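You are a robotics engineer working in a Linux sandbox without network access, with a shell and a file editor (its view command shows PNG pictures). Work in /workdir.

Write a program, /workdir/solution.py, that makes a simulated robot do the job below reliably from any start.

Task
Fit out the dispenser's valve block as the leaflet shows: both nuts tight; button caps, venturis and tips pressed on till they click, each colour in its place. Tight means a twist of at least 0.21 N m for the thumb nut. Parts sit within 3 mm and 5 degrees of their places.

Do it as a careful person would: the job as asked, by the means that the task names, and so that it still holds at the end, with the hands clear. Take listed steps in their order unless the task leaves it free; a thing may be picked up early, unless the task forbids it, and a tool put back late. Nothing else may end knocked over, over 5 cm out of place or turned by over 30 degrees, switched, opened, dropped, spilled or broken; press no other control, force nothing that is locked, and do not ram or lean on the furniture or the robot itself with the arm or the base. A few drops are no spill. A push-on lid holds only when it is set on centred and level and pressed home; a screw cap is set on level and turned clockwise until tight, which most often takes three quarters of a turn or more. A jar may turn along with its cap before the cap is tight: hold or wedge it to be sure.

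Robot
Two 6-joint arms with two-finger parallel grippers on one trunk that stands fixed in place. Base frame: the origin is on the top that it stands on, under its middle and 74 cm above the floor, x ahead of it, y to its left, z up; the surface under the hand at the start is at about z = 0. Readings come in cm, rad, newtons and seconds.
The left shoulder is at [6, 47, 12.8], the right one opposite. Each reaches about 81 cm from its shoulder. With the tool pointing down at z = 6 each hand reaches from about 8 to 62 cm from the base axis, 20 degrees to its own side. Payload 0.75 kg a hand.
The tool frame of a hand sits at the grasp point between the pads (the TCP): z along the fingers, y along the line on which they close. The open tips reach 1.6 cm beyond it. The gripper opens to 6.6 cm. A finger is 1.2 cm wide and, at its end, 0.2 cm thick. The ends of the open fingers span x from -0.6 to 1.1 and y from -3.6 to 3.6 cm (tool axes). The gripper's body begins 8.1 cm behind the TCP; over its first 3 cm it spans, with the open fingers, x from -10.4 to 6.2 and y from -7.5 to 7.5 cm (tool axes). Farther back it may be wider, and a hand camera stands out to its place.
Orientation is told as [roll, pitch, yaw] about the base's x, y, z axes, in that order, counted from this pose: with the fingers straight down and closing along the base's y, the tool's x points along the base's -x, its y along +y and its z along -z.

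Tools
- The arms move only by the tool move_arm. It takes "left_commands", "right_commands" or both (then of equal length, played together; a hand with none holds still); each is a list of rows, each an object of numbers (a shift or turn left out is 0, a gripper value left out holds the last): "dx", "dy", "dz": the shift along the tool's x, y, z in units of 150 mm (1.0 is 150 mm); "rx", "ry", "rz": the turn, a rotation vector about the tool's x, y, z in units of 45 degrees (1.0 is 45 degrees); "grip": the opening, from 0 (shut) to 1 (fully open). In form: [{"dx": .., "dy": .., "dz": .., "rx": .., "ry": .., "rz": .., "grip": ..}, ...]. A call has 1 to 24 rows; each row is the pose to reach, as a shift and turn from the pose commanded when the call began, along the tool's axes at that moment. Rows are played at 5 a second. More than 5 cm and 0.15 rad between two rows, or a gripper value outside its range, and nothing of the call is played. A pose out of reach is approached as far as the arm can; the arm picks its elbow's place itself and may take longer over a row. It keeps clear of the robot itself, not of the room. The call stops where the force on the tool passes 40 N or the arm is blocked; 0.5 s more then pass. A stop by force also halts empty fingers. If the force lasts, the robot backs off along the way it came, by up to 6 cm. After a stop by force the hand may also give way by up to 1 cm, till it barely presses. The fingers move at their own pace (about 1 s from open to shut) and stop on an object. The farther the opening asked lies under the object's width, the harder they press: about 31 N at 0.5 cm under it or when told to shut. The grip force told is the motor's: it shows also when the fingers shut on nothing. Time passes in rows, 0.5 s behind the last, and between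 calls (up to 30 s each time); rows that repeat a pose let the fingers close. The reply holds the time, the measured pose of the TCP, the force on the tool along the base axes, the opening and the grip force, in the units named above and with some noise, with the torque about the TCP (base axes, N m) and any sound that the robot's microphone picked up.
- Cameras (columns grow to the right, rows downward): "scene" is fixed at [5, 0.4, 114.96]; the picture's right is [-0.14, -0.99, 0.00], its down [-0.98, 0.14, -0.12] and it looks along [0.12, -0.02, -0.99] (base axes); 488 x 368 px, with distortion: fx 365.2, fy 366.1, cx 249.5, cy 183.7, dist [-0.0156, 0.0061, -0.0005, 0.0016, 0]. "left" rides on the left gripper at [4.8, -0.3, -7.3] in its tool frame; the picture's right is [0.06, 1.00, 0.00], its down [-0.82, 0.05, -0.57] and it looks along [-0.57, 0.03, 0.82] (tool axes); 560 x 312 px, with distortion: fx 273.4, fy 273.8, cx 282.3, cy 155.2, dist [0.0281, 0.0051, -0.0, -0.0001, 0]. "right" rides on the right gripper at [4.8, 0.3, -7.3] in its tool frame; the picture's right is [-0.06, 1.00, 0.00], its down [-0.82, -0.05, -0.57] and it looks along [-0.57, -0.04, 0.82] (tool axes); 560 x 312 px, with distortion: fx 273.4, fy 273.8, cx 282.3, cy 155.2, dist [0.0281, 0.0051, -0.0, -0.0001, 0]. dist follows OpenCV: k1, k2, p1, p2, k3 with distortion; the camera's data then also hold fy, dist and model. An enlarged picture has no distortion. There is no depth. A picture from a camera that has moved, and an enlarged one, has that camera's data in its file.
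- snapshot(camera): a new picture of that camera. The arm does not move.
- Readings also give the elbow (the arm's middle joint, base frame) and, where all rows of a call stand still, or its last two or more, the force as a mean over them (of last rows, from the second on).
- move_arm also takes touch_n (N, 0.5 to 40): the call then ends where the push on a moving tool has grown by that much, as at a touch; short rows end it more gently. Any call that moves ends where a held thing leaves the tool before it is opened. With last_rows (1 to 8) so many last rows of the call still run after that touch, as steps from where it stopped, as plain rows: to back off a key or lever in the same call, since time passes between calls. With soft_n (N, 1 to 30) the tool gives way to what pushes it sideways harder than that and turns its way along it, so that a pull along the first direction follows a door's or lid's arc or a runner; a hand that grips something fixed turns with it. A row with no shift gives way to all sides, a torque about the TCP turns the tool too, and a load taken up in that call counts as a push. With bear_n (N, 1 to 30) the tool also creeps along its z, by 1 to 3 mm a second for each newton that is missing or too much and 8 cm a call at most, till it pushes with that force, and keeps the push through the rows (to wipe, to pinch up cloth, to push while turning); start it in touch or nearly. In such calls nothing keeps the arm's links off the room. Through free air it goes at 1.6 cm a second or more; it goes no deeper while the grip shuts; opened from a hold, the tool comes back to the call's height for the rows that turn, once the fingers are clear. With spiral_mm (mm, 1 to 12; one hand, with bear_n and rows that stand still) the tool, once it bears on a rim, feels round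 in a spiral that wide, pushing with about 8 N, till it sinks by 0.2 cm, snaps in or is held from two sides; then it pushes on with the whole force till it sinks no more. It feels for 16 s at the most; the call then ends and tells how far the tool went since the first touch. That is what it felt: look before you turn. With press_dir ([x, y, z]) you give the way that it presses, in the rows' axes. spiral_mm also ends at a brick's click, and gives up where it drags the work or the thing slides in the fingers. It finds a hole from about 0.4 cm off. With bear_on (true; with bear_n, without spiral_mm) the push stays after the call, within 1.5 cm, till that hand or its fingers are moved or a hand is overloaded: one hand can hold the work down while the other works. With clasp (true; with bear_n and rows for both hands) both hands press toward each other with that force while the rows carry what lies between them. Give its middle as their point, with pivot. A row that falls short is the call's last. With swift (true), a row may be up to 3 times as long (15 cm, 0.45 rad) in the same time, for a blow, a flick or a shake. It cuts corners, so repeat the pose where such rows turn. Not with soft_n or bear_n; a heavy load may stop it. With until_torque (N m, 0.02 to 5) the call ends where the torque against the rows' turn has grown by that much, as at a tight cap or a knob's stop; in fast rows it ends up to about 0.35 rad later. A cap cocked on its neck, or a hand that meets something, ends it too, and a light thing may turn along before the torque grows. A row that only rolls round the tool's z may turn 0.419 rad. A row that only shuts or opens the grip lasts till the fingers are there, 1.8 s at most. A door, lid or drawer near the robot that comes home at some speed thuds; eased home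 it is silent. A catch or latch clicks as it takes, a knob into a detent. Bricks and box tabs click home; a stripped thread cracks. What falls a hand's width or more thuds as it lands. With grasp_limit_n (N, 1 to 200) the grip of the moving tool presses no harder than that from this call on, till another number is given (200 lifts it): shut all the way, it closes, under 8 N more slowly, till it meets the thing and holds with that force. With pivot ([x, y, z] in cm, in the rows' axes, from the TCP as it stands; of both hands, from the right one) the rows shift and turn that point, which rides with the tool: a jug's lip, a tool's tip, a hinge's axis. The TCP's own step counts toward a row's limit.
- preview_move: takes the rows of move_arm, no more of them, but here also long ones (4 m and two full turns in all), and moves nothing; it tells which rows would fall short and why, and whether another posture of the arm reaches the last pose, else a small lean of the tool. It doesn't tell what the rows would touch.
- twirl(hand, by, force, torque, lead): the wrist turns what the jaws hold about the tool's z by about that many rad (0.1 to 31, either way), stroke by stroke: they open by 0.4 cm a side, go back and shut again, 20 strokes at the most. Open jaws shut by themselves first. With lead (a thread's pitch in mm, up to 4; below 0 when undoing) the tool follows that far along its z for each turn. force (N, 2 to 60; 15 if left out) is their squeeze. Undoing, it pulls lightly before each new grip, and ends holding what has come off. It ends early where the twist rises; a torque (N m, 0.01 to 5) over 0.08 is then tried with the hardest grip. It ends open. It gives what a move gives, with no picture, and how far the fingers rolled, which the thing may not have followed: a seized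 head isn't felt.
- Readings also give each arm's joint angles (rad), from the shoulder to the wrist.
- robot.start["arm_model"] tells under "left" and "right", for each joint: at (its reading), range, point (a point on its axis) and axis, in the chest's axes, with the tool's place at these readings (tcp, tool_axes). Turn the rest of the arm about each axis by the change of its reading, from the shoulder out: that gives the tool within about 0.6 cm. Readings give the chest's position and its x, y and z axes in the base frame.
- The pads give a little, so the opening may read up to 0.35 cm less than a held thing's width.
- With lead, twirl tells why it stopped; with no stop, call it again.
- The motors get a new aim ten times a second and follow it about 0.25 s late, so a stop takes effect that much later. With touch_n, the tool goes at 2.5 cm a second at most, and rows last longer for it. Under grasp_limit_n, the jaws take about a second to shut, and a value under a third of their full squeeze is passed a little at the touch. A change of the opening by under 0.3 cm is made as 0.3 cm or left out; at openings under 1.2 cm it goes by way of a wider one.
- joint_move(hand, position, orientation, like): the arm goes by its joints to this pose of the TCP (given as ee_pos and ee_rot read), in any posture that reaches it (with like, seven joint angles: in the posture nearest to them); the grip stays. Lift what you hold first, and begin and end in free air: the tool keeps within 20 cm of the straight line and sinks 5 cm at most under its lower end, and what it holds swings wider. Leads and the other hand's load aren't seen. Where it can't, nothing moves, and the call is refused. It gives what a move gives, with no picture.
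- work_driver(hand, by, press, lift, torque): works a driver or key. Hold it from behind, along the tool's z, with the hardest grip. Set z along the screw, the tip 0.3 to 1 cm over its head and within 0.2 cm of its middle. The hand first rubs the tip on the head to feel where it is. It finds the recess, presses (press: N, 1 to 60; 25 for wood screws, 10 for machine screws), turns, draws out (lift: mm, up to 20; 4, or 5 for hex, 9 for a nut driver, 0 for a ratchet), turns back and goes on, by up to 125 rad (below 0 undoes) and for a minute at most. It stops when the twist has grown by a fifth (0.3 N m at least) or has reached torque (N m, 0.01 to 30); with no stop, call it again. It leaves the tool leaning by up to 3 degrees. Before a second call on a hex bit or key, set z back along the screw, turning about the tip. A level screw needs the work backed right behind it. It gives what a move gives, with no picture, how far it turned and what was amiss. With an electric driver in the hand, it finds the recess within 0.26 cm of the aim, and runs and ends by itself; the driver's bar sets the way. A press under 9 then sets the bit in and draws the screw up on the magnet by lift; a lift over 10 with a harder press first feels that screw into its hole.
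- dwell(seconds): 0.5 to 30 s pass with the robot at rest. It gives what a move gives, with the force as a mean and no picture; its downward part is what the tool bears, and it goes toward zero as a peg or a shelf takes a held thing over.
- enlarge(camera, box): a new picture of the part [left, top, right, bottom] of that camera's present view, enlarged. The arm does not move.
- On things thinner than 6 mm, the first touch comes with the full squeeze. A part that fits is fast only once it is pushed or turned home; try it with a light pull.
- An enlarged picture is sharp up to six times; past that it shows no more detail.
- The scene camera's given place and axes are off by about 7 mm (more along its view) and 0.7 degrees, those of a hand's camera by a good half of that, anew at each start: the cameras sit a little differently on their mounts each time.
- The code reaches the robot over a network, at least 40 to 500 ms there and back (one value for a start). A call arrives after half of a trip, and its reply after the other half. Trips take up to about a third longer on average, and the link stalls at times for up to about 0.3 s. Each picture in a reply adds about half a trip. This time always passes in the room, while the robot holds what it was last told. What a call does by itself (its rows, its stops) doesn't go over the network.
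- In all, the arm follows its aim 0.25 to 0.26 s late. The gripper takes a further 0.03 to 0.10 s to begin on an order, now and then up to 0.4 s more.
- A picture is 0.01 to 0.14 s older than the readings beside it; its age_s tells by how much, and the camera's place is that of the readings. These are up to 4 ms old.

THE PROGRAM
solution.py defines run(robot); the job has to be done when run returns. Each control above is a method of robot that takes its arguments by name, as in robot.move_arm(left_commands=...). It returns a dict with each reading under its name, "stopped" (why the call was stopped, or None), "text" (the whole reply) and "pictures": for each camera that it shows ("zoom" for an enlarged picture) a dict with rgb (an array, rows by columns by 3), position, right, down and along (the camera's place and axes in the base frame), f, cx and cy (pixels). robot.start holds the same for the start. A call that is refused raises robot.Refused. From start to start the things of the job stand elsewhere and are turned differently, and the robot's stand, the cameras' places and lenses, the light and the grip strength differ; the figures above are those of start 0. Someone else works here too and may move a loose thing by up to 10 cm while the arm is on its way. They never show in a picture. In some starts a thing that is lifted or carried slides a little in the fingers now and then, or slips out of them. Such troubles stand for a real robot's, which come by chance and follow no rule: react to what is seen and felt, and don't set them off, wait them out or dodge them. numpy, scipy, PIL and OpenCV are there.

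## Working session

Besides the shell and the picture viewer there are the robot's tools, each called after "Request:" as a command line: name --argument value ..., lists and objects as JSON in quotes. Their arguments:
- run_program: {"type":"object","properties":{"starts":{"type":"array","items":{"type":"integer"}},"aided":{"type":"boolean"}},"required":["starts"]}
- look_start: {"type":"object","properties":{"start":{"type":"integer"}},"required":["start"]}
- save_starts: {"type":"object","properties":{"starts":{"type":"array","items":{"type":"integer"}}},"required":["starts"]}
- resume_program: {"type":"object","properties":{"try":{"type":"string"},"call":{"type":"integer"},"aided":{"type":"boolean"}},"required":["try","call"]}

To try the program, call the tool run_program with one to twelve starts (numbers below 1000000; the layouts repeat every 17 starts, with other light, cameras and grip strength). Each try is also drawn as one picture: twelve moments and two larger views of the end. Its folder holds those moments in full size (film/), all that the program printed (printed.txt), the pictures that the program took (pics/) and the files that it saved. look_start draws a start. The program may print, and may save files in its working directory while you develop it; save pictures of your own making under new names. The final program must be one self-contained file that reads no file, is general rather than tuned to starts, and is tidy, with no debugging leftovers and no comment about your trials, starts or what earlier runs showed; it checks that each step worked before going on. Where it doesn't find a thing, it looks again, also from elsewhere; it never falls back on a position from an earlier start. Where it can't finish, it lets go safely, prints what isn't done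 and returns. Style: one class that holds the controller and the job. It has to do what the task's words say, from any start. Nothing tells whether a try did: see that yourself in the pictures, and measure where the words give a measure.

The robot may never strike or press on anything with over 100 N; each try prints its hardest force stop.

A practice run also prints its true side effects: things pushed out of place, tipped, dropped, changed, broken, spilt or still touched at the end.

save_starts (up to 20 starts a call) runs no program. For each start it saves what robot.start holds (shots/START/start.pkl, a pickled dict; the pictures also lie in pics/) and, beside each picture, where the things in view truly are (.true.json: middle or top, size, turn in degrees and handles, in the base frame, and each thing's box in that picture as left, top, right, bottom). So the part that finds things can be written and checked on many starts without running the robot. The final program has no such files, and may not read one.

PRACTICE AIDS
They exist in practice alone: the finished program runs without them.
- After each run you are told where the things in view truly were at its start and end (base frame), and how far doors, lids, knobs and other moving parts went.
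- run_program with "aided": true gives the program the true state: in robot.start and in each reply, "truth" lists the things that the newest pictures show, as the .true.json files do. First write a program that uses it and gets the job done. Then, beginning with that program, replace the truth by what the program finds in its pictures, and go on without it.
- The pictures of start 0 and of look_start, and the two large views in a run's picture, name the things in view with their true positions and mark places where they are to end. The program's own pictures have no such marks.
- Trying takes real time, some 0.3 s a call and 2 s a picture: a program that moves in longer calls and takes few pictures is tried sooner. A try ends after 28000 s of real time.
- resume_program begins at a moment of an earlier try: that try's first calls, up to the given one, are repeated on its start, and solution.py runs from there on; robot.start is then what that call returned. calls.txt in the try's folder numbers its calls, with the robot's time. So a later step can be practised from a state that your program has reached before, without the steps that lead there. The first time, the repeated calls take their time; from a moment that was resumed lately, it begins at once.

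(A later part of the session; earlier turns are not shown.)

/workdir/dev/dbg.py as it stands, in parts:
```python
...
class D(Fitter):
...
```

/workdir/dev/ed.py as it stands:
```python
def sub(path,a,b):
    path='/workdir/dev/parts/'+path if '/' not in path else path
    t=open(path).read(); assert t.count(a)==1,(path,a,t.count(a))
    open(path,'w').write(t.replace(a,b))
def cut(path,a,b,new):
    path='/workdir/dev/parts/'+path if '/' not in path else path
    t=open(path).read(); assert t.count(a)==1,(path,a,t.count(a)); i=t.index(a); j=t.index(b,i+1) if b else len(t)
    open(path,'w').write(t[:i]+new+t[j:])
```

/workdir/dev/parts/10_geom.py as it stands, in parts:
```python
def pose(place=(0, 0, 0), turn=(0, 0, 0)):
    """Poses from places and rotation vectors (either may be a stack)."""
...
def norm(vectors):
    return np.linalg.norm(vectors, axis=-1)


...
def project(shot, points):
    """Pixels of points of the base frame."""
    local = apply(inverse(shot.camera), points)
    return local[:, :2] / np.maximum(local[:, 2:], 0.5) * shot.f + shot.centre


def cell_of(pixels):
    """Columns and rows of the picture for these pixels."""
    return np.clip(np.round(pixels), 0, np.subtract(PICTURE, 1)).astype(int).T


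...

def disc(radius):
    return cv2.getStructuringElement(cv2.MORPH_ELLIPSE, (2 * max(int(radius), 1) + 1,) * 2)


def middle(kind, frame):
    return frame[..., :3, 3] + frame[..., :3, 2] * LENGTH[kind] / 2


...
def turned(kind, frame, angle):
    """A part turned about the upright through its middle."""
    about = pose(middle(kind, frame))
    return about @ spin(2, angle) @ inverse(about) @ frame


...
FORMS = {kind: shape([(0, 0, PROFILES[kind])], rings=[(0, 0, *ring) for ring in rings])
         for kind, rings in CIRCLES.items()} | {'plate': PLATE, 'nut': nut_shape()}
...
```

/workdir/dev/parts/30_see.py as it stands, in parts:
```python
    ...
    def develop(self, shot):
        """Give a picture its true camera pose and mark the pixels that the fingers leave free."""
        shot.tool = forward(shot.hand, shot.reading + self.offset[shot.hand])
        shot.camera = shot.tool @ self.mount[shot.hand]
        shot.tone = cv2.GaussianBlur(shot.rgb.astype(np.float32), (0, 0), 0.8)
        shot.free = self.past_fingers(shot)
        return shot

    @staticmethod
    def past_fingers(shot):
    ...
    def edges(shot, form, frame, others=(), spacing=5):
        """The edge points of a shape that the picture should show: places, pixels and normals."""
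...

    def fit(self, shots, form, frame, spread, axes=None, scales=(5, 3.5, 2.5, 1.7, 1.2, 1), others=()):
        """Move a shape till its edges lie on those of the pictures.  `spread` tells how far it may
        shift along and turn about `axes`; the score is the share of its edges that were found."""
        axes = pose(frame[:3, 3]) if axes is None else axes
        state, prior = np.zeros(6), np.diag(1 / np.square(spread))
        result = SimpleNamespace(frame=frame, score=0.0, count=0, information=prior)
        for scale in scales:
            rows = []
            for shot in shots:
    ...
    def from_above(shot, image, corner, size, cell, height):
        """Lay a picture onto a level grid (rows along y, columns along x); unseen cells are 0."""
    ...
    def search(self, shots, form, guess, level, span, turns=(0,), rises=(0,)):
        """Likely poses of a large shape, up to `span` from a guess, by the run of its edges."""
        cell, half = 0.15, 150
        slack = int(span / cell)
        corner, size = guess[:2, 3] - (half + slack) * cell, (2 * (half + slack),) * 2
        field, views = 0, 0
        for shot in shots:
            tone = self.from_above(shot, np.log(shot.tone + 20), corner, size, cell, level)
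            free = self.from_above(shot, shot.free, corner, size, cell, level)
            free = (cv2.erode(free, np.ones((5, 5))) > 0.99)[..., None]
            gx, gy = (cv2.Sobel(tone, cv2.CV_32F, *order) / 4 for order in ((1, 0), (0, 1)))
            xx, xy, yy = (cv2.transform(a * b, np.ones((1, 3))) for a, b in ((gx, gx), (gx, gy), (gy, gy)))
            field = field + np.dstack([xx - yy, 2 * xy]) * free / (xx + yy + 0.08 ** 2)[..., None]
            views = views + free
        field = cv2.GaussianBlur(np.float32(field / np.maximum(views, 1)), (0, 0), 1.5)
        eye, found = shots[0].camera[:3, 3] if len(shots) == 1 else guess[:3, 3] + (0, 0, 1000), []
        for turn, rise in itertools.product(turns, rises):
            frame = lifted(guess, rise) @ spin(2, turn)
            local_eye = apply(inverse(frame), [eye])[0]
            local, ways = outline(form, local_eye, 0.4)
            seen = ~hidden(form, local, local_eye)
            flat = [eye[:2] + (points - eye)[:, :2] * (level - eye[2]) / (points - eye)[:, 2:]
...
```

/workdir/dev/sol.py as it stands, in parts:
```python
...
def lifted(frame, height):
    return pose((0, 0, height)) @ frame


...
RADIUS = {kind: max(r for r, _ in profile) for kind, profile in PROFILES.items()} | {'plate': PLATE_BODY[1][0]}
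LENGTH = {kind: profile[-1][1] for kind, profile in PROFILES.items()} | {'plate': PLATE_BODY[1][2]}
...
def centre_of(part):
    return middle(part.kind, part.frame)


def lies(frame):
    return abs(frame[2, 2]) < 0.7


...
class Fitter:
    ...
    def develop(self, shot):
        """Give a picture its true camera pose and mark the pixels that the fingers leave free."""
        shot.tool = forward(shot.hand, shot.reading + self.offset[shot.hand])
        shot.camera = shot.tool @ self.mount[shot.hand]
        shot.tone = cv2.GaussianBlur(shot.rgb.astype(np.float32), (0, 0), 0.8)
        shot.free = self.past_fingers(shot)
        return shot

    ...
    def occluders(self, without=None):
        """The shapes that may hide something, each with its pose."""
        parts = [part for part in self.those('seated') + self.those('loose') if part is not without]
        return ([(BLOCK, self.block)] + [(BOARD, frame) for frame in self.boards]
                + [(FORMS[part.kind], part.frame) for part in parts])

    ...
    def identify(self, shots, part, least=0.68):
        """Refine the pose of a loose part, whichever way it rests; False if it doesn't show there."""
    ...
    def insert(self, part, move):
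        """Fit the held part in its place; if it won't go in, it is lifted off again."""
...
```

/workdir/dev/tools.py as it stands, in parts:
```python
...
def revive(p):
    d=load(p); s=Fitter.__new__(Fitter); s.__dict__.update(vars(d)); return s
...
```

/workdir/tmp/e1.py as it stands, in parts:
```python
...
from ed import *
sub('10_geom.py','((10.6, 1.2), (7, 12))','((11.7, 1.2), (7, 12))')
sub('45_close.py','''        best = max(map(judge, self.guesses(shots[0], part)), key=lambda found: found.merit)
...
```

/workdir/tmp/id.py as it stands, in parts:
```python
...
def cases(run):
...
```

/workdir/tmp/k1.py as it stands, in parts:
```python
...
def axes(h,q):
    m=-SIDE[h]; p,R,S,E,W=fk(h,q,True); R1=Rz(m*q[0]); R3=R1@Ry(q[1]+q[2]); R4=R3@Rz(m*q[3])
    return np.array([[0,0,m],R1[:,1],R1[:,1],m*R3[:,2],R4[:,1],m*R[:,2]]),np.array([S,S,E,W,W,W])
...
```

```bash
cd /workdir; cat dev/parts/60_hands.py dev/parts/70_job.py dev/parts/90_tail.py
```

```text
    # ---------------------------------------------------------------- handling

    def holding(self, hand):
        """Whether the fingers still press, and stand as far apart as the held part is wide."""
        return (self.held[hand] is not None and self.reply[hand + '_gripper_force'] > 3
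                and abs(self.width(hand) - self.held[hand].span + 0.12) < 0.4)

    def take(self, part, hand, take):
        """Pick a part up, unless it has gone from where it was seen."""
        tool, back, tips = take.tool, pose(HOVER * take.way), [(0, 0, 1)]
        self.make_way(hand)
        if not self.travel(hand, back @ tool, True, take.opening):
            return
        part.examined = False
        self.tried[hand].append(tool)
        seen = self.settle(self.close_ups(hand, part, part.frame), part, part.frame)
        if seen.count > 20 and (seen.score < 0.45 or norm(middle(part.kind, seen.frame) - centre_of(part)) > 0.6):
            return
        if seen.score > 0.65:
            tool, part.frame = seen.frame @ inverse(part.frame) @ tool, seen.frame
        if self.room(tool, take.opening, self.obstacles(part), most=1.0) < 0.4 and take.way[2] < 1:
            self.nudge(hand, back @ tool, tips, 0.1)
        if self.glide(hand, tool) and (self.tool(hand) - tool)[2, 3] < 0.5:
            self.nudge(hand, tool, tips, 0.1)
            if self.miss(hand, tool, tips) < 0.25:
                self.grip(hand, 0)
                part.state, part.span, self.held[hand] = 'held', take.span, part
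                part.in_hand = inverse(self.tool(hand)) @ turned(part.kind, part.frame, take.turn)
        if self.holding(hand):
            self.tried[hand].pop()
        else:
            part.state, self.held[hand] = 'loose', None
            self.grip(hand, take.opening)
        self.glide(hand, back @ tool, 0.6, False)

    def let_go(self, hand, opening, state):
        """Take the push off the held part, open the fingers and lift them clear."""
        part, self.held[hand] = self.held[hand], None
        self.follow(hand, [self.joints(hand)], False)
        part.state, part.frame = state, self.tool(hand) @ part.in_hand
        self.grip(hand, opening)
        self.glide(hand, lifted(self.tool(hand), 4.0 if part.kind == 'venturi' else 3.0), 0.5)

    @staticmethod
    def aligned(part, tool, goal):
        """The tool pose next to this one that puts the held part on its goal."""
        if part.kind == 'plate':
            return goal @ inverse(part.in_hand)
        now = tool @ part.in_hand
        turn = Rotation.align_vectors([goal[:3, 2]], [now[:3, 2]])[0].as_rotvec()
        return pose(goal[:3, 3], turn) @ pose(-now[:3, 3]) @ tool

    def still_fits(self, part, move):
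        """Whether the part lies in the fingers near enough to how the move was planned."""
        change = twist(inverse(move.put) @ self.aligned(part, move.put, move.goal))
        return norm(change[:3]) < 0.6 and norm(change[3:]) < (0.05 if part.kind == 'nut' else 0.1)

    def put_down(self, part, move):
        """Set the held part on the table, and look whether it stays so."""
        hand = move.hand
        if not self.travel(hand, lifted(move.put, 1.0), True):
            return
        if self.look_in_hand(hand) and not self.still_fits(part, move):
            return
        tool = self.aligned(part, move.put, move.goal)
        if self.glide(hand, lifted(tool, -0.1), 0.1) and self.holding(hand):
            self.let_go(hand, part.span + SLACKS[0], 'loose')
            rested = tool @ part.in_hand if part.kind == 'nut' else move.goal
            part.frame = pose(centre_of(part) - middle(part.kind, rested)) @ rested
            seen = self.settle(self.close_ups(hand, part, part.frame), part, part.frame)
            part.frame = seen.frame if seen.score > 0.65 else part.frame
            part.examined, part.setbacks = seen.score > 0.65 and not part.setbacks, 0

    def line_up(self, part, move, shift):
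        """Bring the held part just over its seat; gives the tool pose that would seat it."""
        hand, above, tool = move.hand, ENTRY[part.kind] + 0.3, None
        for _ in range(3):
            shots = self.holding(hand) and self.look_in_hand(hand)
            if not shots or not self.still_fits(part, move):
                return None
            goal = pose(shift) @ self.block_here(shots[0]) @ inverse(self.block) @ move.goal
            tool = self.aligned(part, move.put, goal)
            points = apply(part.in_hand, [(0, y, 0) for _, y in STUDS] if part.kind == 'plate' else [(0, 0, 0)])
            if self.miss(hand, lifted(tool, above), points) < 0.085:
                break
            self.glide(hand, lifted(tool, above))
            self.nudge(hand, lifted(tool, above), points, 0.07)
        return tool

    def height(self, hand, tool):
        """How far the held part is above where this tool pose would have it."""
        return ((self.tool(hand) - tool) @ self.held[hand].in_hand)[2, 3]

    def beyond(self, hand, tool, force):
        """How far past a tool pose the soft joints have to aim to press the held part down with a force."""
        point = (tool @ self.held[hand].in_hand)[:3, 3]
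        return 1.4 * GIVE * torques(hand, backward(hand, tool), point, (0, 0, -force))

    def push(self, hand, tool, force):
        return self.play(hand, [self.at_rest(hand, backward(hand, tool)) + self.beyond(hand, tool, force)] * 3)

    def stir(self, hand, tool):
        """Move the held part round in a small spiral under a light push, so that it slips off a rim."""
        angles = np.arange(20) * np.pi / 4
        spiral = np.linspace(0.15, 0.4, 20)[:, None] * np.c_[np.cos(angles), np.sin(angles), 0 * angles]
        path = backward(hand, pose(np.vstack([spiral, (0, 0, 0)])) @ tool)
        return self.follow(hand, path + self.beyond(hand, tool, 3))

    def enter(self, part, hand, tool):
        """Lower the held part into its seat and press it home; False if it doesn't go."""
        rest = THREAD if part.kind == 'nut' else 0.0
        tool, entry = lifted(tool, rest), ENTRY[part.kind] - rest
        for stirs_left in (2, 1, 0):
            moved = self.glide(hand, lifted(tool, max(entry - 0.9, -0.15)), 0.15)
            if self.clicked or moved and self.height(hand, tool) < entry - 0.33:
                break
            if not (moved and stirs_left and self.stir(hand, lifted(tool, entry - 0.35))):
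                return self.clicked
        if not self.clicked and entry > 1.2 and not self.glide(hand, tool, 0.15):
            return self.clicked
        if part.kind not in SNAPPING:
            return any(self.push(hand, tool, force) and self.height(hand, tool) < 0.35 for force in (4, 7))
        for force in (6, 10, 14, 18, 22, 26):
            if self.clicked or not self.push(hand, tool, force):
                break
        return self.clicked

    def insert(self, part, move):
        """Fit the held part in its place; if it won't go in, it is lifted off again."""
        hand, above, self.clicked = move.hand, ENTRY[part.kind] + 0.6, False
        if not self.travel(hand, lifted(move.put, above), True):
            return
        shift = 0.1 * circle(1, 0, 3)[part.setbacks % 3] * (part.setbacks > 1)
        tool = self.line_up(part, move, shift)
        if (tool is not None and self.enter(part, hand, tool) and (self.holding(hand) or self.clicked)
                and (part.kind != 'nut' or self.screw_down(hand, tool @ part.in_hand))):
            self.let_go(hand, part.span + SLACKS[part.kind != 'plate'], 'seated')
            self.confirm(part, move)
        else:
            part.setbacks += 1
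            if tool is not None:
                self.glide(hand, lifted(self.tool(hand), above - self.height(hand, tool)), 0.3)

    def on_seat(self, hand, part, seat):
        """The pose in which a part shows on or over its seat."""
        shots = self.close_ups(hand, part, seat)
        seat = self.block_here(shots[0]) @ inverse(self.block) @ seat
        spread = (0.1, 0.1, 0.5, 0.03, 0.03, 0.3 if part.kind == 'nut' else 0.01)
        fits = [self.fit(shots, FORMS[part.kind], lifted(seat, rise) @ spin(2, turn), spread,
                         others=self.occluders(part))
                for rise in (0, 0.6) for turn in ((0, 0.26, -0.26) if part.kind == 'nut' else (0,))]
        found = max(fits, key=lambda found: found.score)
        found.rise = apply(inverse(seat) @ found.frame, skin(part.kind) * (1, 1, 0))[:, 2].max()
        return found

    def confirm(self, part, move):
        """Look whether a part that was let go sits in its place."""
        found = self.on_seat(move.hand, part, move.goal)
        if self.clicked if part.kind in SNAPPING else found.score > 0.45 and found.rise < 0.45:
            part.frame = move.goal
            self.done.add((part.kind, move.place))
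        else:
            part.state, part.frame, part.examined = 'loose', found.frame, False

    def regrip(self, hand, seat, rise, off_axis):
        """Open the fingers, roll them back lobe by lobe as far as the wrist goes, and take the nut anew."""
        part, sense = self.held[hand], -SIDE[hand]
        self.grip(hand, part.span + SLACKS[0])
        self.roll(hand, -LOBE * int((sense * self.joints(hand)[5] + 2.8) / LOBE), 15)
        part.in_hand = pose((off_axis, 0, sum(HOLDS['nut']) + 0.15), (0, np.pi, 0))
        tool = self.aligned(part, self.tool(hand), pose(seat[:3, 3] + (0, 0, rise)))
        self.nudge(hand, tool, [(0, 0, 1)], 0.08)
        self.grip(hand, 0)

    def screw_down(self, hand, seat):
        """Run the nut down its stud, stroke by stroke, and when it is snug tighten it with the middle of
        the pads.  False if it turns on and on."""
        rise, snug, torques_left = THREAD, False, [TIGHT, 0.85 * TIGHT, 0.75 * TIGHT]
        while rise > -0.4 and torques_left:
            self.regrip(hand, seat, max(rise, 0), PAD_X * snug)
            if not self.holding(hand):
                break
            if snug and self.roll(hand, LOBE, 24, pivot=[PAD_X, 0, 0], until_torque=torques_left.pop(0)):
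                return True
            sink = PITCH * 0.75
            snug = self.roll(hand, 6 * LOBE, 24, sink * (rise > 0), until_torque=SNUG) if not snug else False
            rise -= sink
        return False

    # ---------------------------------------------------------------- the job

    def carry(self, part, move):
        """Bring the part that was just taken to its goal, planning anew when it slides or won't go in."""
        hand = move.hand
        for _ in range(8):
            if not self.holding(hand) or move is None:
                break
            (self.put_down if move.place is None else self.insert)(part, move)
            if self.holding(hand):
                move = self.plan(part, move.place is not None and part.setbacks < 4)
        if self.holding(hand):
            self.set_aside(hand)
        elif self.held[hand]:
            part.state, self.held[hand] = 'gone', None
            self.survey(place=self.tool(hand)[:3, 3], radius=15)

    def set_aside(self, hand):
        """Lower whatever the hand holds onto a free place, just as it lies in the fingers."""
        part, tool = self.held[hand], self.tool(hand)
        for place in self.free_places(self.obstacles(), tool[:3, 3]):
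            points = apply(tool, np.vstack([self.carried(hand), hand_points(self.width(hand))[0]]))
            down = pose(np.r_[(place - tool[:3, 3])[:2], -points[:, 2].min()]) @ tool
            if np.isfinite(self.strain(hand, down)) and self.travel(hand, lifted(down, 2)):
                self.glide(hand, down, 0.15)
                break
        self.let_go(hand, part.span + SLACKS[0], 'loose')

    def move_on(self, part, seating=True):
        """Look at a part closely or, if that is done, move it once; False if there is no way to."""
        if not part.examined:
            self.examine(part)
            return True
        move = self.plan(part, seating)
        if move:
            self.take(part, move.hand, move.take)
            self.carry(part, move)
        return move is not None

    def shift_away(self, part):
        """Move a part that is in the way, or will be hard to get at, to a free place."""
        place = centre_of(part)
        for _ in range(6):
            if part.state != 'loose' or norm(centre_of(part) - place) > 3 or not self.move_on(part, False):
                break
        return part.state != 'loose' or norm(centre_of(part) - place) > 3

    def make_room(self, part):
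        """Move away a loose neighbour that keeps the fingers from a part."""
        others = [other for other in self.those('loose') if other is not part and other.kind != 'plate'
                  and gaps(centre_of(other), bodies([part]), 9.0) < 8 and self.open_places(other.kind, other.colour)]
        return any(self.shift_away(other) for other in sorted(
            others, key=lambda other: norm(centre_of(other) - centre_of(part))))

    def clear_ahead(self, kind):
        """Move away the parts of later steps that the parts of this step would shut in."""
        fitted = bodies(new_part(kind, None, self.seat(kind, place)) for place in self.open_places(kind))
        for part in self.those('loose'):
            if (part.kind != kind and part.state == 'loose' and self.open_places(part.kind, part.colour)
                    and gaps(centre_of(part), fitted, 15.0) < 14):
                fixed = self.scenery() + [crate(frame, BOARD_BODY) for frame in self.boards]
                if self.within_reach(part, fixed) and not self.within_reach(part, fixed + fitted):
                    self.shift_away(part)

    def fit_out(self, kind):
        """Do one step of the leaflet; False if it couldn't be finished."""
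        searches, stuck = [(32, 0.1), (24, 0.4), (19, 0.15)], []
        self.clear_ahead(kind)
        for _ in range(16 * len(COLOURS[kind]) + 12):
            if not self.open_places(kind):
                return True
            parts = [part for part in self.those('loose', kind) if self.open_places(kind, part.colour)
                     and not any(part is other for other in stuck)]
            if parts:
                part = max(parts, key=lambda part: part.merit + part.examined)
                stuck += [] if self.move_on(part) else [part]
            elif any(self.make_room(part) for part in stuck if part.state == 'loose'):
                stuck = []
            elif searches:
                self.survey(*searches.pop(0))
                stuck = []
            else:
                break
        return not self.open_places(kind)

    def work(self):
        """Find the block, learn the arms, find the parts, and fit them in the leaflet's order."""
        if self.locate_block() and self.learn('right') and self.learn('left'):
            self.survey()
            all(self.fit_out(kind) for kind in COLOURS)
        for hand in SIDE:
            self.make_way(OTHER[hand])
        left = [f'{len(self.open_places(kind))} x {kind}' for kind in COLOURS if self.open_places(kind)]
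        print('Not fitted: ' + ', '.join(left) if left else 'The valve block is fitted out.')

def run(robot):
    Fitter(robot).work()
```

```bash
cd /workdir; cat dev/dbg.py dev/wrap.py dev/build.py dev/ed.py dev/tools.py dev/brief.py; cat tmp/lg.sh; cat tmp/id.py
```

```text
import sys,pickle,time,copy,traceback
sys.path.insert(0,'/workdir/dev')
from sol import *
np.set_printoptions(linewidth=200,suppress=True,precision=2)
def slim(sh):
    d=SimpleNamespace(**{k:v for k,v in vars(sh).items() if k in ('hand','f','width','centre','reading','truth','time','tag','tool','camera','call')})
    d.jpg=cv2.imencode('.jpg',sh.rgb[...,::-1],[cv2.IMWRITE_JPEG_QUALITY,97,cv2.IMWRITE_JPEG_SAMPLING_FACTOR,cv2.IMWRITE_JPEG_SAMPLING_FACTOR_444])[1]; return d
def tell(p): return f"{p.kind}/{p.colour}{centre_of(p).round(1)}{'L%.0f'%np.degrees(np.arctan2(p.frame[1,2],p.frame[0,2])) if lies(p.frame) else '^v'[int(p.frame[2,2]<0)]}:{p.merit:.2f}"
def tilt(T): return round(float(np.degrees(np.arccos(np.clip(-T[2,2],-1,1)))))
class D(Fitter):
    def __init__(s,robot,state=None):
        s.log=[]; s.shots=[]; s.tag=''; s.t0=time.time(); s.calls=0; s.out=open('log.txt','w'); s.last=None
        if state is None: Fitter.__init__(s,robot)
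        else:
            Fitter.__init__(s,SimpleNamespace(start=pickle.load(open('/workdir/shots/0/start.pkl','rb'))))
            s.__dict__.update(pickle.load(open(state,'rb')) if isinstance(state,str) else state); s.robot=robot; s.reply={**s.reply,**robot.start}
    def say(s,*a): print(f"[{s.calls} {s.reply['time']:.0f}]",*a,file=s.out,flush=True)
    def call(s,name,**k):
        r=Fitter.call(s,name,**k)
        if 'refused' in (r['stopped'] or ''): s.say('REFUSED',name,r['stopped']); return r
        s.calls+=1
        if name not in('enlarge','preview_move'):
            s.log.append(dict(call=s.calls,name=name,tag=s.tag,args={a:b for a,b in k.items() if 'commands' not in a},reply={a:b for a,b in r.items() if a not in('pictures','truth','arm_model')}))
            L=[l for l in r['text'].splitlines() if not l.startswith(('left_','right_','chest','time')) and 'joints allow' not in l and 'stops so far' not in l]
            if r.get('stopped') or L: s.say('TEXT',name,r.get('stopped'),' / '.join(L)[:400])
        return r
    def state(s): return {k:v for k,v in vars(s).items() if k not in('robot','log','shots','t0','out')}
    def checkpoint(s,name=None):
        d=s.state(); d['reply']={k:v for k,v in d['reply'].items() if k!='pictures'}
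        pickle.dump(d,open(f'cp{s.calls}.pkl','wb')); name and s.say('checkpoint',name,'real',round(time.time()-s.t0))
    def play(s,hand,c,*a,**k):
        q0=s.joints(hand)-s.offset[hand]
        ok=Fitter.play(s,hand,c,*a,**k); s.log[-1].update(hand=hand,commands=np.array(c),q0=q0,q=s.joints(hand)-s.offset[hand])
        return ok
    def shoot(s,hand,*a,**k):
        sh=Fitter.shoot(s,hand,*a,**k); sh.truth=s.reply.get('truth'); sh.time=s.reply['time']; sh.tag=s.tag; sh.call=s.calls
        s.shots.append(slim(sh)); return sh
    def dump(s,name='D.pkl'):
        pickle.dump(SimpleNamespace(**{k:v for k,v in vars(s).items() if k not in('robot','out')}),open(name,'wb'))
    def fit(s,*a,**k):
        s.last=Fitter.fit(s,*a,**k); s.scores=getattr(s,'scores',[])[-40:]+[round(float(s.last.score),2)]; return s.last
    def survey(s,*a,**k):
        s.tag='survey'; s.say('SURVEY',a,k); r=Fitter.survey(s,*a,**k); s.say('surveyed',len(s.boards),s.leaflet is not None,len(s.those('loose'))); return r
    def fit_out(s,kind):
        s.say('STEP',kind); s.checkpoint(kind); r=Fitter.fit_out(s,kind); s.say('STEP END',kind,r); return r
    def move_on(s,p,*a):
        if not p.examined: s.checkpoint()
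        return Fitter.move_on(s,p,*a)
    def shift_away(s,p): s.say('SHIFT',tell(p)); return Fitter.shift_away(s,p)
    def set_aside(s,h): s.say('SET ASIDE'); return Fitter.set_aside(s,h)
    def enter(s,p,h,T): r=Fitter.enter(s,p,h,T); s.say('enter',r,round(s.height(h,T),2)); return r
    def stir(s,h,T):
        a=s.height(h,T); r=Fitter.stir(s,h,T); s.say(f' STIR {a:.2f}->',((s.tool(h)-T)@s.held[h].in_hand)[:3,3],s.reply[h+'_contact_force']); return r
    def roll(s,h,a,n,*b,**k):
        r=Fitter.roll(s,h,a,n,*b,**k); a>0 and s.say(f' roll {a:.1f}',r,s.tool(h)[:3,3],s.reply[h+'_contact_force'],s.reply[h+'_moment'][2],s.width(h)); return r
    def on_seat(s,*a): r=Fitter.on_seat(s,*a); s.say(' on seat',round(r.score,2),r.count,round(r.rise,2)); return r
    def learn(s,h):
        s.tag='cal'; r=Fitter.learn(s,h); s.say('learn',h,r,len(s.sightings),s.offset[h]*57.3,twist(s.block)); return r
    def revise(s,shots):
        old=s.those('loose'); Fitter.revise(s,shots); new=s.those('loose')
        s.say('revise','-',[tell(p) for p in old if p.state!='loose'],'+',[tell(p) for p in new if not any(p is q for q in old)])
    def identify(s,shots,p,*a):
        s.scores=[]; c=centre_of(p); r=Fitter.identify(s,shots,p,*a); s.say(' identify',r,tell(p),centre_of(p)-c,sorted(s.scores)[::-1][:1]+sorted(set(np.round(s.scores,1).tolist()))[::-1][1:3]); return r
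    def examine(s,p):
        s.tag='examine '+p.kind; s.say('EXAMINE',tell(p)); return Fitter.examine(s,p)
    def plan(s,p,*a,**k):
        t=time.process_time(); m=Fitter.plan(s,p,*a,**k)
        s.say('PLAN',tell(p),*([m.hand,round(m.cost,1),*([tilt(m.take.tool),'open',round(m.take.opening,1),'way',tilt(-pose(m.take.way)[:,[0,1,3]]),'turn',m.take.turn] if hasattr(m.take,'tool') else []),'put',tilt(m.put),m.goal[:3,3],m.goal[:3,2],m.place] if m else ['NONE']),f'{time.process_time()-t:.1f}s'); return m
    def take(s,p,h,t):
        s.tag='take '+p.kind; s.scores=[]; c=centre_of(p); r=Fitter.take(s,p,h,t); s.say('take',p.state,s.scores,centre_of(p)-c,'w',s.width(h),s.reply[h+'_gripper_force'],s.reply[h+'_contact_force']); s.tag='carry '+p.kind; return r
    def travel(s,h,T,*a,**k):
        r=Fitter.travel(s,h,T,*a,**k); r or s.say('NOTE travel failed',h,T[:3,3],s.tool(h)[:3,3]); return r
    def route(s,h,*a):
        r=Fitter.route(s,h,*a); (r is None or len(r)>4) and s.say('NOTE route',r and len(r)); return r
    def put_down(s,p,m):
        r=Fitter.put_down(s,p,m); s.say('put',p.state,p.examined,s.scores[-1:],centre_of(p)-middle(p.kind,m.goal)); return r
    def look_in_hand(s,h):
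        p=s.held[h]; old=p.in_hand; s.scores=[]; r=Fitter.look_in_hand(s,h)
        s.say(' in hand',s.scores,middle(p.kind,p.in_hand)-middle(p.kind,old),twist(p.in_hand@inverse(old))[3:]*57,'w',s.width(h)); return r
    def block_here(s,sh):
        b=Fitter.block_here(s,sh); d=b@inverse(s.block); s.say(' block',s.scores[-1],s.last.count,(d@sh.tool-sh.tool)[:3,3],twist(d)[3:]*57); return b
    def nudge(s,h,T,P,w):
        n=s.calls; m=s.miss(h,T,P); Fitter.nudge(s,h,T,P,w); s.calls>n and s.say(f' nudge {m:.2f}->{s.miss(h,T,P):.2f} in',s.calls-n)
    def push(s,h,T,F):
        r=Fitter.push(s,h,T,F); s.say(f' push {F}',((s.tool(h)-T)@s.held[h].in_hand)[:3,3] if s.held[h] else None,s.reply[h+'_contact_force'],s.width(h)); return r
    def let_go(s,h,*a):
        f=s.reply[h+'_contact_force']; p=s.held[h]; Fitter.let_go(s,h,*a); s.say(' let go',f,p.frame[:3,3],p.frame[:3,2]*57)
    def truth(s,name): return [(t['centre'],t['yaw'],t['tilt'],*[(k,v) for k,v in t.items() if k not in('name','centre','yaw','tilt','size','box','foot_top_z')]) for t in s.reply.get('truth',[]) if name in t['name']]
def full(robot,state=None,cls=D):
    s=cls(robot,state)
    try:
        if state is None: s.work()
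        else:
            s.locate_block=s.learn=lambda *a:True; real=s.survey
            def skip(): del s.survey,s.locate_block,s.learn
            s.survey=skip; s.work()
    except Exception: s.say(traceback.format_exc()); print('CRASH')
    finally: s.say('END real',round(time.time()-s.t0),sorted(s.done)); s.dump()
import sys
sys.path.insert(0,'/workdir/dev')
from dbg import *
def run(robot): full(robot)
import glob
open('/workdir/dev/sol.py','w').write(''.join(open(f).read() for f in sorted(glob.glob('/workdir/dev/parts/*.py'))))
def sub(path,a,b):
    path='/workdir/dev/parts/'+path if '/' not in path else path
    t=open(path).read(); assert t.count(a)==1,(path,a,t.count(a))
    open(path,'w').write(t.replace(a,b))
def cut(path,a,b,new):
    path='/workdir/dev/parts/'+path if '/' not in path else path
    t=open(path).read(); assert t.count(a)==1,(path,a,t.count(a)); i=t.index(a); j=t.index(b,i+1) if b else len(t)
    open(path,'w').write(t[:i]+new+t[j:])
import sys,pickle,glob,time,json
sys.path.insert(0,'/workdir/dev')
from sol import *
np.set_printoptions(linewidth=200,suppress=True,precision=3)
def sheet(ims,cols,name='/workdir/tmp/a.png',size=None,labels=None):
    size=size or (ims[0].shape[1],ims[0].shape[0]); ims=[cv2.resize(np.ascontiguousarray(i),size,interpolation=cv2.INTER_AREA if i.shape[1]>size[0] else cv2.INTER_CUBIC) for i in ims]
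    for k,i in enumerate(ims):
        if labels: cv2.putText(i,str(labels[k]),(3,14),0,0.45,(0,0,0),3); cv2.putText(i,str(labels[k]),(3,14),0,0.45,(255,255,0),1)
    ims+=[ims[0]*0]*(-len(ims)%cols)
    cv2.imwrite(name,np.vstack([np.hstack(ims[i:i+cols]) for i in range(0,len(ims),cols)])[...,::-1])
def load(p): return pickle.load(open(sorted(glob.glob('/workdir/runs/'+p))[-1],'rb'))
def bare(offset=None,mount=None):
    s=Fitter.__new__(Fitter); s.offset=offset or {h:np.zeros(6) for h in SIDE}; s.mount=mount; s.sightings=[]; s.parts=[]; s.fixtures=[]; return s
def overlay(shot,items,z=1,mask=True):
    im=cv2.resize(shot.rgb,None,fx=z,fy=z,interpolation=cv2.INTER_CUBIC).copy()
    if mask: cv2.drawContours(im,[((c+.5)*z).astype(int) for c in cv2.findContours(shot.free.astype(np.uint8),cv2.RETR_LIST,cv2.CHAIN_APPROX_NONE)[0]],-1,(255,0,255),1)
    for form,T in items:
        for u in Fitter.edges(shot,form,T)[1]:
            u=((u+.5)*z-.5).round().astype(int); im[u[1]:u[1]+1+(z>1),u[0]:u[0]+1+(z>1)]=(0,255,0)
    return im
def revive(p):
    d=load(p); s=Fitter.__new__(Fitter); s.__dict__.update(vars(d)); return s
def mosaic(s,shots,level=0,corner=(-10,-75),size=(475,750),cell=0.2):
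    best=np.zeros(size[::-1]); out=np.zeros(size[::-1]+(3,),np.uint8); X,Y=np.meshgrid(np.arange(size[0])*cell+corner[0],np.arange(size[1])*cell+corner[1])
    for sh in shots:
        s.develop(sh); e=sh.camera[:3,3]; w=(s.from_above(sh,sh.free,corner,size,cell,level)>0.99)*e[2]/np.sqrt((X-e[0])**2+(Y-e[1])**2+e[2]**2)
        m=w>best; best[m]=w[m]; out[m]=s.from_above(sh,sh.rgb,corner,size,cell,level)[m]
    return np.ascontiguousarray(out.transpose(1,0,2)[::-1,::-1])
def crop(sh,u,r): return cv2.getRectSubPix(sh.rgb,(2*r,2*r),tuple(map(float,u)))
def closeups(sts=(0,2,3,6,7,11,15)):
    C={}
    for st in sts:
        s=revive(f'014_start{st}/D.pkl')
        for sh in s.shots:
            if isinstance(sh.tag,tuple) and sh.f>400:
                s.develop(sh); C.setdefault(sh.tag[0],[]).append((st,sh,project(sh,sh.tag[1][None])[0]))
    return C
def parfit(s,make,par,items,free,scales=(4,3,2,1.5,1,1),spread=(1,1,.5,.05,.05,.05),verbose=True):
    """items: list of [shots, frame, others]; joint GN over shared params and per-item poses."""
    par=dict(par)
    for sc in scales:
        form=make(par); H=np.eye(len(free))*4; g=np.zeros(len(free)); scs=[]
        for it in items:
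            f=s.fit(it[0],form,it[1],spread,scales=(sc,sc),others=it[2]); it[1]=f.frame; scs.append(f.score); rows=[]
            for sh in it[0]:
                P,U,N=s.edges(sh,form,f.frame,it[2])
                if not len(P): continue
                eye=apply(inverse(f.frame),[sh.camera[:3,3]])[0]; step=5*norm(eye)/sh.f
                L=apply(f.frame,outline(form,eye,step)[0]); idx=np.argmin(norm(P[:,None]-L[None]),1)
                cols=[]
                for k in free:
                    L2=outline(make({**par,k:par[k]+1e-6}),eye,step)[0]
                    if len(L2)!=len(L): cols.append(0*idx); continue
                    cols.append(((project(sh,apply(f.frame,L2)[idx])-U)*N).sum(1)/1e-6)
                for j in range(6):
                    d=np.zeros(6); d[j]=1e-6; A=pose(f.frame[:3,3]); cols.append(((project(sh,apply(A@pose(d[:3],d[3:])@inverse(A),P))-U)*N).sum(1)/1e-6)
                o,w=s.nearest_edge(sh,U,N,sc); rows.append(np.c_[np.transpose(cols),o,w/(1+(o/sc)**2)**2])
            if not rows: continue
            R=np.vstack(rows); J,o,w=R[:,:-2],R[:,-2],R[:,-1]; A=J.T@(J*w[:,None]); b=J.T@(w*o); n=len(free)
            K=A[:n,n:]@np.linalg.inv(A[n:,n:]+np.diag(1/np.square(spread))); H+=A[:n,:n]-K@A[n:,:n]; g+=b[:n]-K@b[n:]
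        for k,d in zip(free,np.linalg.solve(H,g)): par[k]+=float(d)
    if verbose: print({k:round(v,3) for k,v in par.items()},'score',np.round(np.percentile(scs,[0,50,100]),2))
    return par
def recal(s):
    s.sightings=[]
    for sh in s.shots:
        if sh.tag=='cal':
            s.develop(sh); f=s.fit([sh],BLOCK,s.block,(3,3,3,.1,.1,.1),scales=(3,2,1.5,1,1))
            if f.score>.65: s.note(sh,f)
    s.calibrate()
    for sh in s.shots: s.develop(sh)
    return s
_load=load
def load(p):
    d=_load(p)
    for sh in getattr(d,'shots',[]):
        if hasattr(sh,'jpg'): sh.rgb=np.ascontiguousarray(cv2.imdecode(sh.jpg,1)[...,::-1])
    return d
def show(p,lo,hi,cols=4,size=(420,234),every=1):
    s=revive(p+'/D.pkl') if isinstance(p,str) else p
    S=[sh for sh in s.shots if lo<=sh.call<=hi][::every]; sheet([sh.rgb for sh in S],cols,size=size,labels=[f'{sh.call} {sh.tag}' for sh in S])
if __name__=='__main__': show(sys.argv[1],*map(int,sys.argv[2:4]),every=int(sys.argv[4]) if sys.argv[4:] else 1)
"""python dev/brief.py RUN... : anomalies of a run's log"""
import sys,re,glob
for pat in sys.argv[1:]:
  for d in sorted(glob.glob('/workdir/runs/'+pat)):
    L=open(d+'/log.txt').read().splitlines(); print('==',d.split('/')[-1]); n=dict(take=0,put=0,exam=0); last=''
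    for l in L:
        m=re.match(r'\[(\d+) (\d+)\] +(.*)',l)
        if not m: print(l[:200]); continue
        t=m[3]; show=False
        n['take']+=t.startswith('take'); n['put']+=t.startswith('put '); n['exam']+=t.startswith('EXAMINE')
        if t.startswith(('EXAMINE','PLAN')): last=t.split()[1].split('[')[0]
        if t.startswith('TEXT'): show='snap' not in t and 'None stops so far' not in t and not ('twirl None' in t or 'torque grew' in t)
        elif t.startswith(('SURVEY (','SHIFT','SET ASIDE','REFUSED','Traceback','enter False','take loose','put held','put gone','NOTE')): show='route 5' not in t and t!='SURVEY () {}'
        elif t.startswith('STIR'): n['stir']=n.get('stir',0)+1
        elif t.startswith('identify False'): show=True
        elif t.startswith('PLAN'): show='NONE' in t
        elif t.startswith('STEP END'): show='False' in t
        elif t.startswith('surveyed'): show=n['take']==0 and '2 True 19' not in t
        elif t.startswith('learn'): show='False' in t
        elif t.startswith('END'): show=True; t=t[:14]+f" done {t.count('(')} {n}"
        elif t.startswith('revise'): show=n['exam']>0 and '- [] ' not in t
        elif t.startswith('in hand'):
            v=re.findall(r'\[([^\]]*)\]',t); show=max(map(float,v[0].split(',')))<0.7 or max(abs(float(x)) for x in v[1].split())>0.3 or max(abs(float(x)) for x in v[2].split())>6
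        elif t.startswith('on seat'): show=float(t.split()[2])<0.6
        elif t.startswith('let go'): show=max(abs(float(x)) for x in re.findall(r'\[([^\]]*)\]',t)[0].split(','))>24
        if show: print(m[1],last if not t.startswith(('PLAN','identify','revise','SHIFT','END','SURVEY','surveyed')) else '',re.sub(r'\s+',' ',t)[:170])
#!/bin/bash
awk -F'[][ ]' -v a=$2 -v b=$3 '$2>=a && $2<=b' /workdir/runs/$1/log.txt | sed 's/  */ /g' | grep -vE "${4:-XXXX}" | cut -c1-${5:-170}
import sys,re,os; sys.path.insert(0,'/workdir/dev')
from tools import *
import dbg
def cases(run):
    d=revive(run+'/D.pkl'); by={sh.call:sh for sh in d.shots}; L=open(f'/workdir/runs/{run}/log.txt').read().splitlines()
    for i,l in enumerate(L):
        m=re.match(r'\[(\d+) \d+\] EXAMINE (\w+)/(\w+)\[([^\]]*)\]',l)
        if m and os.path.exists(f'/workdir/runs/{run}/cp{m[1]}.pkl'):
            s=Fitter.__new__(Fitter); s.__dict__.update(pickle.load(open(f'/workdir/runs/{run}/cp{m[1]}.pkl','rb')))
            c=np.array(m[4].split(),float); p=min(s.those('loose',m[2]),key=lambda p:norm(centre_of(p)-c))
            k=min((k for k in by if k>int(m[1])),default=None)
            if k and by[k].tag.startswith('examine'): yield int(m[1]),s,p,[s.develop(by[j]) for j in ((k,) if m[2]=='plate' else (k,k+1))]
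if __name__=='__main__':
  for run in sys.argv[2:]:
    for call,s,p,shots in cases(run):
        if p.kind not in sys.argv[1] and sys.argv[1]!='all': continue
        t=time.time(); R={}; old=dbg.tell(p)
        for g in s.guesses(shots[0],p):
            f=s.settle(shots,p,g); q=new_part(p.kind,p.colour,f.frame); key=dbg.tell(q).split(']')[1].split(':')[0]; key=(key if key[0]!='L' else 'L%d'%(round(int(key[1:])/30)*30))+'@%.0f'%centre_of(q)[2]
            R[key]=max(R.get(key,0),round(float(f.score*s.marked(shots[0],p.kind,f.frame)),2))
        t=time.time()-t; ok=s.identify(shots,p)
        print(run[4:],call,old,'->',ok and dbg.tell(p).split(']')[1].split(':')[0],'slant %.2f'%np.arccos((shots[0].camera[:3,3]-centre_of(p))[2]/norm(shots[0].camera[:3,3]-centre_of(p))),*[f'{k}:{v}' for k,v in sorted(R.items(),key=lambda kv:-kv[1])[:4]],'%.1fs'%t)
```

```bash
cd /workdir; python - <<'E'
import sys; sys.path.insert(0,'dev')
from ed import *
sub('30_see.py','''        shot.free = self.past_fingers(shot)
        return shot
''','''        shot.free = self.past_fingers(shot)
        shot.grain = cv2.GaussianBlur(grain(shot.tone) * shot.free[..., None], (0, 0), 1.5)
        return shot
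''')
sub('10_geom.py','''def disc(radius):''','''def grain(tone):
    """For each pixel, the doubled angle of the edge's normal, as a vector of up to unit length."""
    gx, gy = (cv2.Sobel(np.log(tone + 20), cv2.CV_32F, *order) / 4 for order in ((1, 0), (0, 1)))
    xx, xy, yy = (cv2.transform(a * b, np.ones((1, 3))) for a, b in ((gx, gx), (gx, gy), (gy, gy)))
    return np.dstack([xx - yy, 2 * xy]) / (xx + yy + 0.08 ** 2)[..., None]


def disc(radius):''')
cut('30_see.py','''            tone = self.from_above(shot, np.log''','''            views = views + free''','''            free = self.from_above(shot, shot.free, corner, size, cell, level)
            free = (cv2.erode(free, np.ones((5, 5))) > 0.99)[..., None]
            field = field + grain(self.from_above(shot, shot.tone, corner, size, cell, level)) * free
''')
sub('30_see.py','''    def fit(self, shots,''','''    def slide(self, shot, form, frame, axes, reach, others=()):
        """A shape shifted along the x and y of `axes`, up to `reach` each, to where its edges best follow
        the run of those in the picture."""
        points, pixels, normals = self.edges(shot, form, frame, others, 3)
        if len(points) < 12:
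            return frame
        steps = np.array(list(itertools.product(*(np.arange(-most, most + 0.01, 0.07) for most in reach))))
        shifts, centre = steps @ axes[:3, :2].T, points.mean(0)
        column, row = cell_of(pixels[:, None] + project(shot, centre + shifts) - project(shot, [centre]))
        angle = 2 * np.arctan2(normals[:, 1], normals[:, 0])
        gain = (shot.grain[row, column] * np.c_[np.cos(angle), np.sin(angle)]).sum(2).mean(1)
        return pose(shifts[np.argmax(gain - 0.03 * norm(steps))]) @ frame

    def fit(self, shots,''')
E
python dev/build.py
cat > tmp/bs.py <<'E'
# benchmark: recover from perturbed poses
import sys,re,os; sys.path.insert(0,'/workdir/dev'); sys.path.insert(0,'/workdir/tmp')
from tools import *
from id import cases
rng=np.random.default_rng(0); R={}
for run in sys.argv[1:]:
    for call,s,p,shots in cases(run):
        if p.kind=='plate' or not s.identify(shots,p,0.8): continue
        good=p.frame; oth=s.occluders(p)
        for k in range(4):
            a=rng.uniform(0,6.28); d=rng.uniform(0.2,0.7)
            g=pose((d*np.cos(a),d*np.sin(a),rng.uniform(-.3,.3)))@turned(p.kind,good,rng.uniform(-.1,.1))
            def err(f): return norm(project(shots[0],[middle(p.kind,f.frame)])-project(shots[0],[middle(p.kind,good)]))[0]<3
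            def F(g,sc): return s.fit(shots,FORMS[p.kind],g,(0.5,0.5,0.08,0.01,0.01,0.2),pose(middle(p.kind,g)),sc,oth)
            t=time.time(); f0=F(g,(8,6,4,3,2,1.5)); t1=time.time()
            g2=s.slide(shots[0],FORMS[p.kind],g,np.eye(4),(0.84,0.84),oth); t2=time.time()
            f1=F(g2,(8,6,4,3,2,1.5)); f2=F(g2,(5,4,3,2,1.5))
            R.setdefault(p.kind,[]).append((err(f0),err(f1),err(f2),f0.score,f1.score,f2.score,t1-t,t2-t1))
for k,v in R.items(): print(k,len(v),np.mean(v,0))
E
timeout 550 python tmp/bs.py 034_start11 034_start9 034_start20
```

```text
strainer 48 [0.42 1.   1.   0.61 0.96 0.96 0.03 0.01]
nut 28 [0.46 1.   1.   0.65 0.93 0.93 0.06 0.01]
cap 52 [0.79 1.   1.   0.79 0.89 0.89 0.03 0.01]
venturi 56 [0.3  1.   1.   0.63 0.9  0.9  0.05 0.01]
tip 60 [0.62 1.   1.   0.71 0.88 0.88 0.03 0.01]
```

```bash
cd /workdir; cat > tmp/bt.py <<'E'
import sys,re,os; sys.path.insert(0,'/workdir/dev'); sys.path.insert(0,'/workdir/tmp')
from tools import *
from id import cases
R={}
for run in sys.argv[1:]:
    d=revive(run+'/D.pkl')
    for call,s,p,shots in cases(run):
        if p.kind=='plate' or not s.identify(shots,p,0.8): continue
        S=[sh for sh in d.shots if sh.call>shots[1].call][:2]
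        if len(S)<2 or S[0].tag!='take '+p.kind: continue
        S=[s.develop(x) for x in S]; oth=s.occluders(p); form=FORMS[p.kind]
        def F(S,g,z):
            g=s.slide(S[0],form,g,np.eye(4),(0.84,0.84),oth)
            return s.fit(S,form,g,(0.5,0.5,z,0.01,0.01,0.2),pose(middle(p.kind,g)),(5,4,3,2,1.5,1.5),oth)
        n=round(centre_of(p)[2]-RADIUS[p.kind] if lies(p.frame) else centre_of(p)[2]-LENGTH[p.kind]/2,2); n0=0 if n<0.9 else 1.8
        g=lifted(p.frame,n0-n); h=lambda f:middle(p.kind,f.frame)[2]-middle(p.kind,g)[2]
        a,b,c=F(S,g,0.08),F(S,g,0.3),F(shots,g,0.3)
        R.setdefault(p.kind,[]).append((a.score,b.score,h(a),h(b),h(c),c.score,norm((a.frame-g)[:2,3]),norm((b.frame-g)[:2,3])))
for k,v in R.items(): print(k); print(np.round(v,2).T)
E
timeout 550 python tmp/bt.py 034_start11 034_start9 034_start20 034_start12
```

```text
strainer
[[ 0.97  0.93  0.97  1.    0.95  0.94  0.94  1.    0.93  0.96  0.91  1.    0.96  0.93  0.94  0.94]
 [ 0.97  0.93  0.97  1.    0.96  0.94  0.94  1.    0.93  0.96  0.91  1.    0.97  0.93  0.94  0.94]
 [-0.01  0.   -0.03  0.02 -0.18 -0.1  -0.14 -0.14 -0.17 -0.14 -0.05 -0.07  0.03 -0.08 -0.08  0.01]
 [-0.01  0.   -0.03  0.03 -0.22 -0.12 -0.15 -0.2  -0.21 -0.16 -0.05 -0.1   0.04 -0.1  -0.09  0.02]
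 [-0.   -0.03 -0.    0.06 -0.19 -0.09 -0.16 -0.2  -0.2  -0.15 -0.06 -0.09  0.03 -0.1  -0.09  0.03]
 [ 0.97  0.96  0.97  0.94  0.99  0.95  0.98  0.97  0.97  0.97  0.98  0.96  0.95  0.96  0.97  0.93]
 [ 0.02  0.05  0.1   0.06  0.01  0.04  0.03  0.07  0.03  0.03  0.06  0.04  0.02  0.02  0.12  0.06]
 [ 0.02  0.05  0.1   0.06  0.    0.04  0.02  0.07  0.04  0.03  0.06  0.03  0.02  0.03  0.11  0.06]]
nut
[[ 0.92  0.87  0.88  0.93  0.83  0.94  0.85  0.92  0.83]
 [ 0.91  0.86  0.87  0.93  0.83  0.91  0.89  0.91  0.83]
 [-0.03 -0.09 -0.06 -0.1  -0.11 -0.15 -0.1  -0.06 -0.06]
 [-0.04 -0.11 -0.08 -0.13 -0.17 -0.21 -0.21 -0.09 -0.09]
 [-0.02 -0.08 -0.08 -0.15 -0.17 -0.21 -0.19 -0.1  -0.13]
 [ 0.9   0.91  0.93  0.9   0.94  0.93  0.96  0.92  0.87]
 [ 0.08  0.11  0.26  0.11  0.02  0.02  0.01  0.08  0.07]
 [ 0.08  0.13  0.26  0.11  0.01  0.03  0.09  0.07  0.07]]
cap
[[ 0.88  0.82  0.85  0.94  0.93  0.92  0.84  0.85  0.8   0.79  0.87  0.87  0.9   0.84  0.75  0.82  0.85]
 [ 0.86  0.83  0.86  0.94  0.94  0.92  0.83  0.88  0.82  0.8   0.91  0.86  0.92  0.81  0.77  0.82  0.86]
 [-0.05 -0.03  0.02  0.12 -0.06 -0.03 -0.02 -0.02 -0.03 -0.11 -0.11 -0.07 -0.08 -0.07 -0.03 -0.05 -0.06]
 [-0.09 -0.04  0.03  0.13 -0.09 -0.14 -0.15 -0.02 -0.05 -0.15 -0.25 -0.1  -0.13 -0.19 -0.18 -0.11 -0.11]
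 [-0.08 -0.02 -0.    0.07  0.06 -0.06 -0.13 -0.09 -0.1  -0.2  -0.22 -0.13 -0.22 -0.07 -0.17 -0.03 -0.12]
 [ 0.89  0.88  0.89  0.95  0.96  0.88  0.91  0.91  0.91  0.85  0.92  0.91  0.94  0.83  0.83  0.92  0.86]
 [ 0.05  0.12  0.01  0.2   0.14  0.09  0.1   0.04  0.03  0.07  0.03  0.03  0.05  0.04  0.08  0.04  0.11]
 [ 0.05  0.12  0.01  0.21  0.13  0.06  0.09  0.04  0.04  0.06  0.07  0.02  0.04  0.04  0.05  0.04  0.11]]
venturi
[[ 0.94  0.93  0.9   0.86  0.88  0.91  0.93  0.91  0.9   0.9   0.88  0.9   0.9   0.86  0.92  0.89  0.92  0.9   0.88  0.92]
 [ 0.94  0.93  0.9   0.86  0.89  0.91  0.93  0.91  0.9   0.91  0.89  0.9   0.9   0.86  0.92  0.9   0.91  0.9   0.88  0.92]
 [-0.01 -0.    0.11  0.09 -0.06 -0.07 -0.01 -0.03 -0.01 -0.27 -0.02 -0.23 -0.06 -0.03 -0.08 -0.01 -0.02 -0.17  0.01 -0.04]
 [-0.02 -0.    0.12  0.12 -0.07 -0.08 -0.02 -0.03 -0.01 -0.29 -0.03 -0.23 -0.07 -0.03 -0.08 -0.02 -0.02 -0.18  0.01 -0.04]
 [-0.    0.    0.04  0.05 -0.13 -0.07 -0.06 -0.16 -0.07 -0.32 -0.07 -0.28 -0.06 -0.07 -0.16 -0.04 -0.04 -0.03 -0.06 -0.14]
 [ 0.95  0.91  0.85  0.9   0.92  0.94  0.91  0.89  0.94  0.93  0.91  0.92  0.9   0.89  0.89  0.93  0.94  0.9   0.91  0.93]
 [ 0.04  0.03  0.13  0.06  0.11  0.09  0.03  0.3   0.07  0.05  0.04  0.12  0.02  0.02  0.01  0.01  0.01  0.26  0.07  0.08]
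 [ 0.04  0.03  0.13  0.06  0.11  0.09  0.03  0.3   0.07  0.05  0.04  0.11  0.02  0.02  0.01  0.01  0.01  0.26  0.07  0.08]]
tip
[[ 0.9   0.94  0.92  0.99  0.94  0.95  0.91  0.93  0.95  0.91  0.96  0.91  0.95  0.91  0.9   0.91  0.93  0.91]
 [ 0.9   0.94  0.9   0.98  0.94  0.95  0.92  0.93  0.95  0.91  0.96  0.91  0.95  0.91  0.91  0.92  0.91  0.91]
 [ 0.11  0.09 -0.02  0.13  0.01 -0.01 -0.02  0.01 -0.04 -0.18  0.02 -0.02 -0.06 -0.05 -0.07 -0.01  0.01 -0.02]
 [ 0.13  0.14 -0.1   0.16  0.02 -0.02 -0.03  0.01 -0.08 -0.24  0.04 -0.04 -0.08 -0.09 -0.15 -0.02  0.01 -0.02]
 [ 0.13  0.14 -0.06  0.07  0.02 -0.03 -0.02 -0.03 -0.1  -0.32 -0.08 -0.09 -0.07 -0.14 -0.22  0.01 -0.03 -0.19]
 [ 0.94  0.96  0.96  0.97  0.91  0.87  0.91  0.9   0.83  0.91  0.82  0.9   0.89  0.89  0.93  0.93  0.9   0.85]
 [ 0.09  0.09  0.06  0.1   0.03  0.04  0.05  0.06  0.03  0.02  0.09  0.04  0.02  0.05  0.07  0.06  0.04  0.09]
 [ 0.1   0.09  0.05  0.13  0.03  0.04  0.05  0.06  0.03  0.06  0.09  0.04  0.04  0.05  0.07  0.06  0.04  0.1 ]]
```

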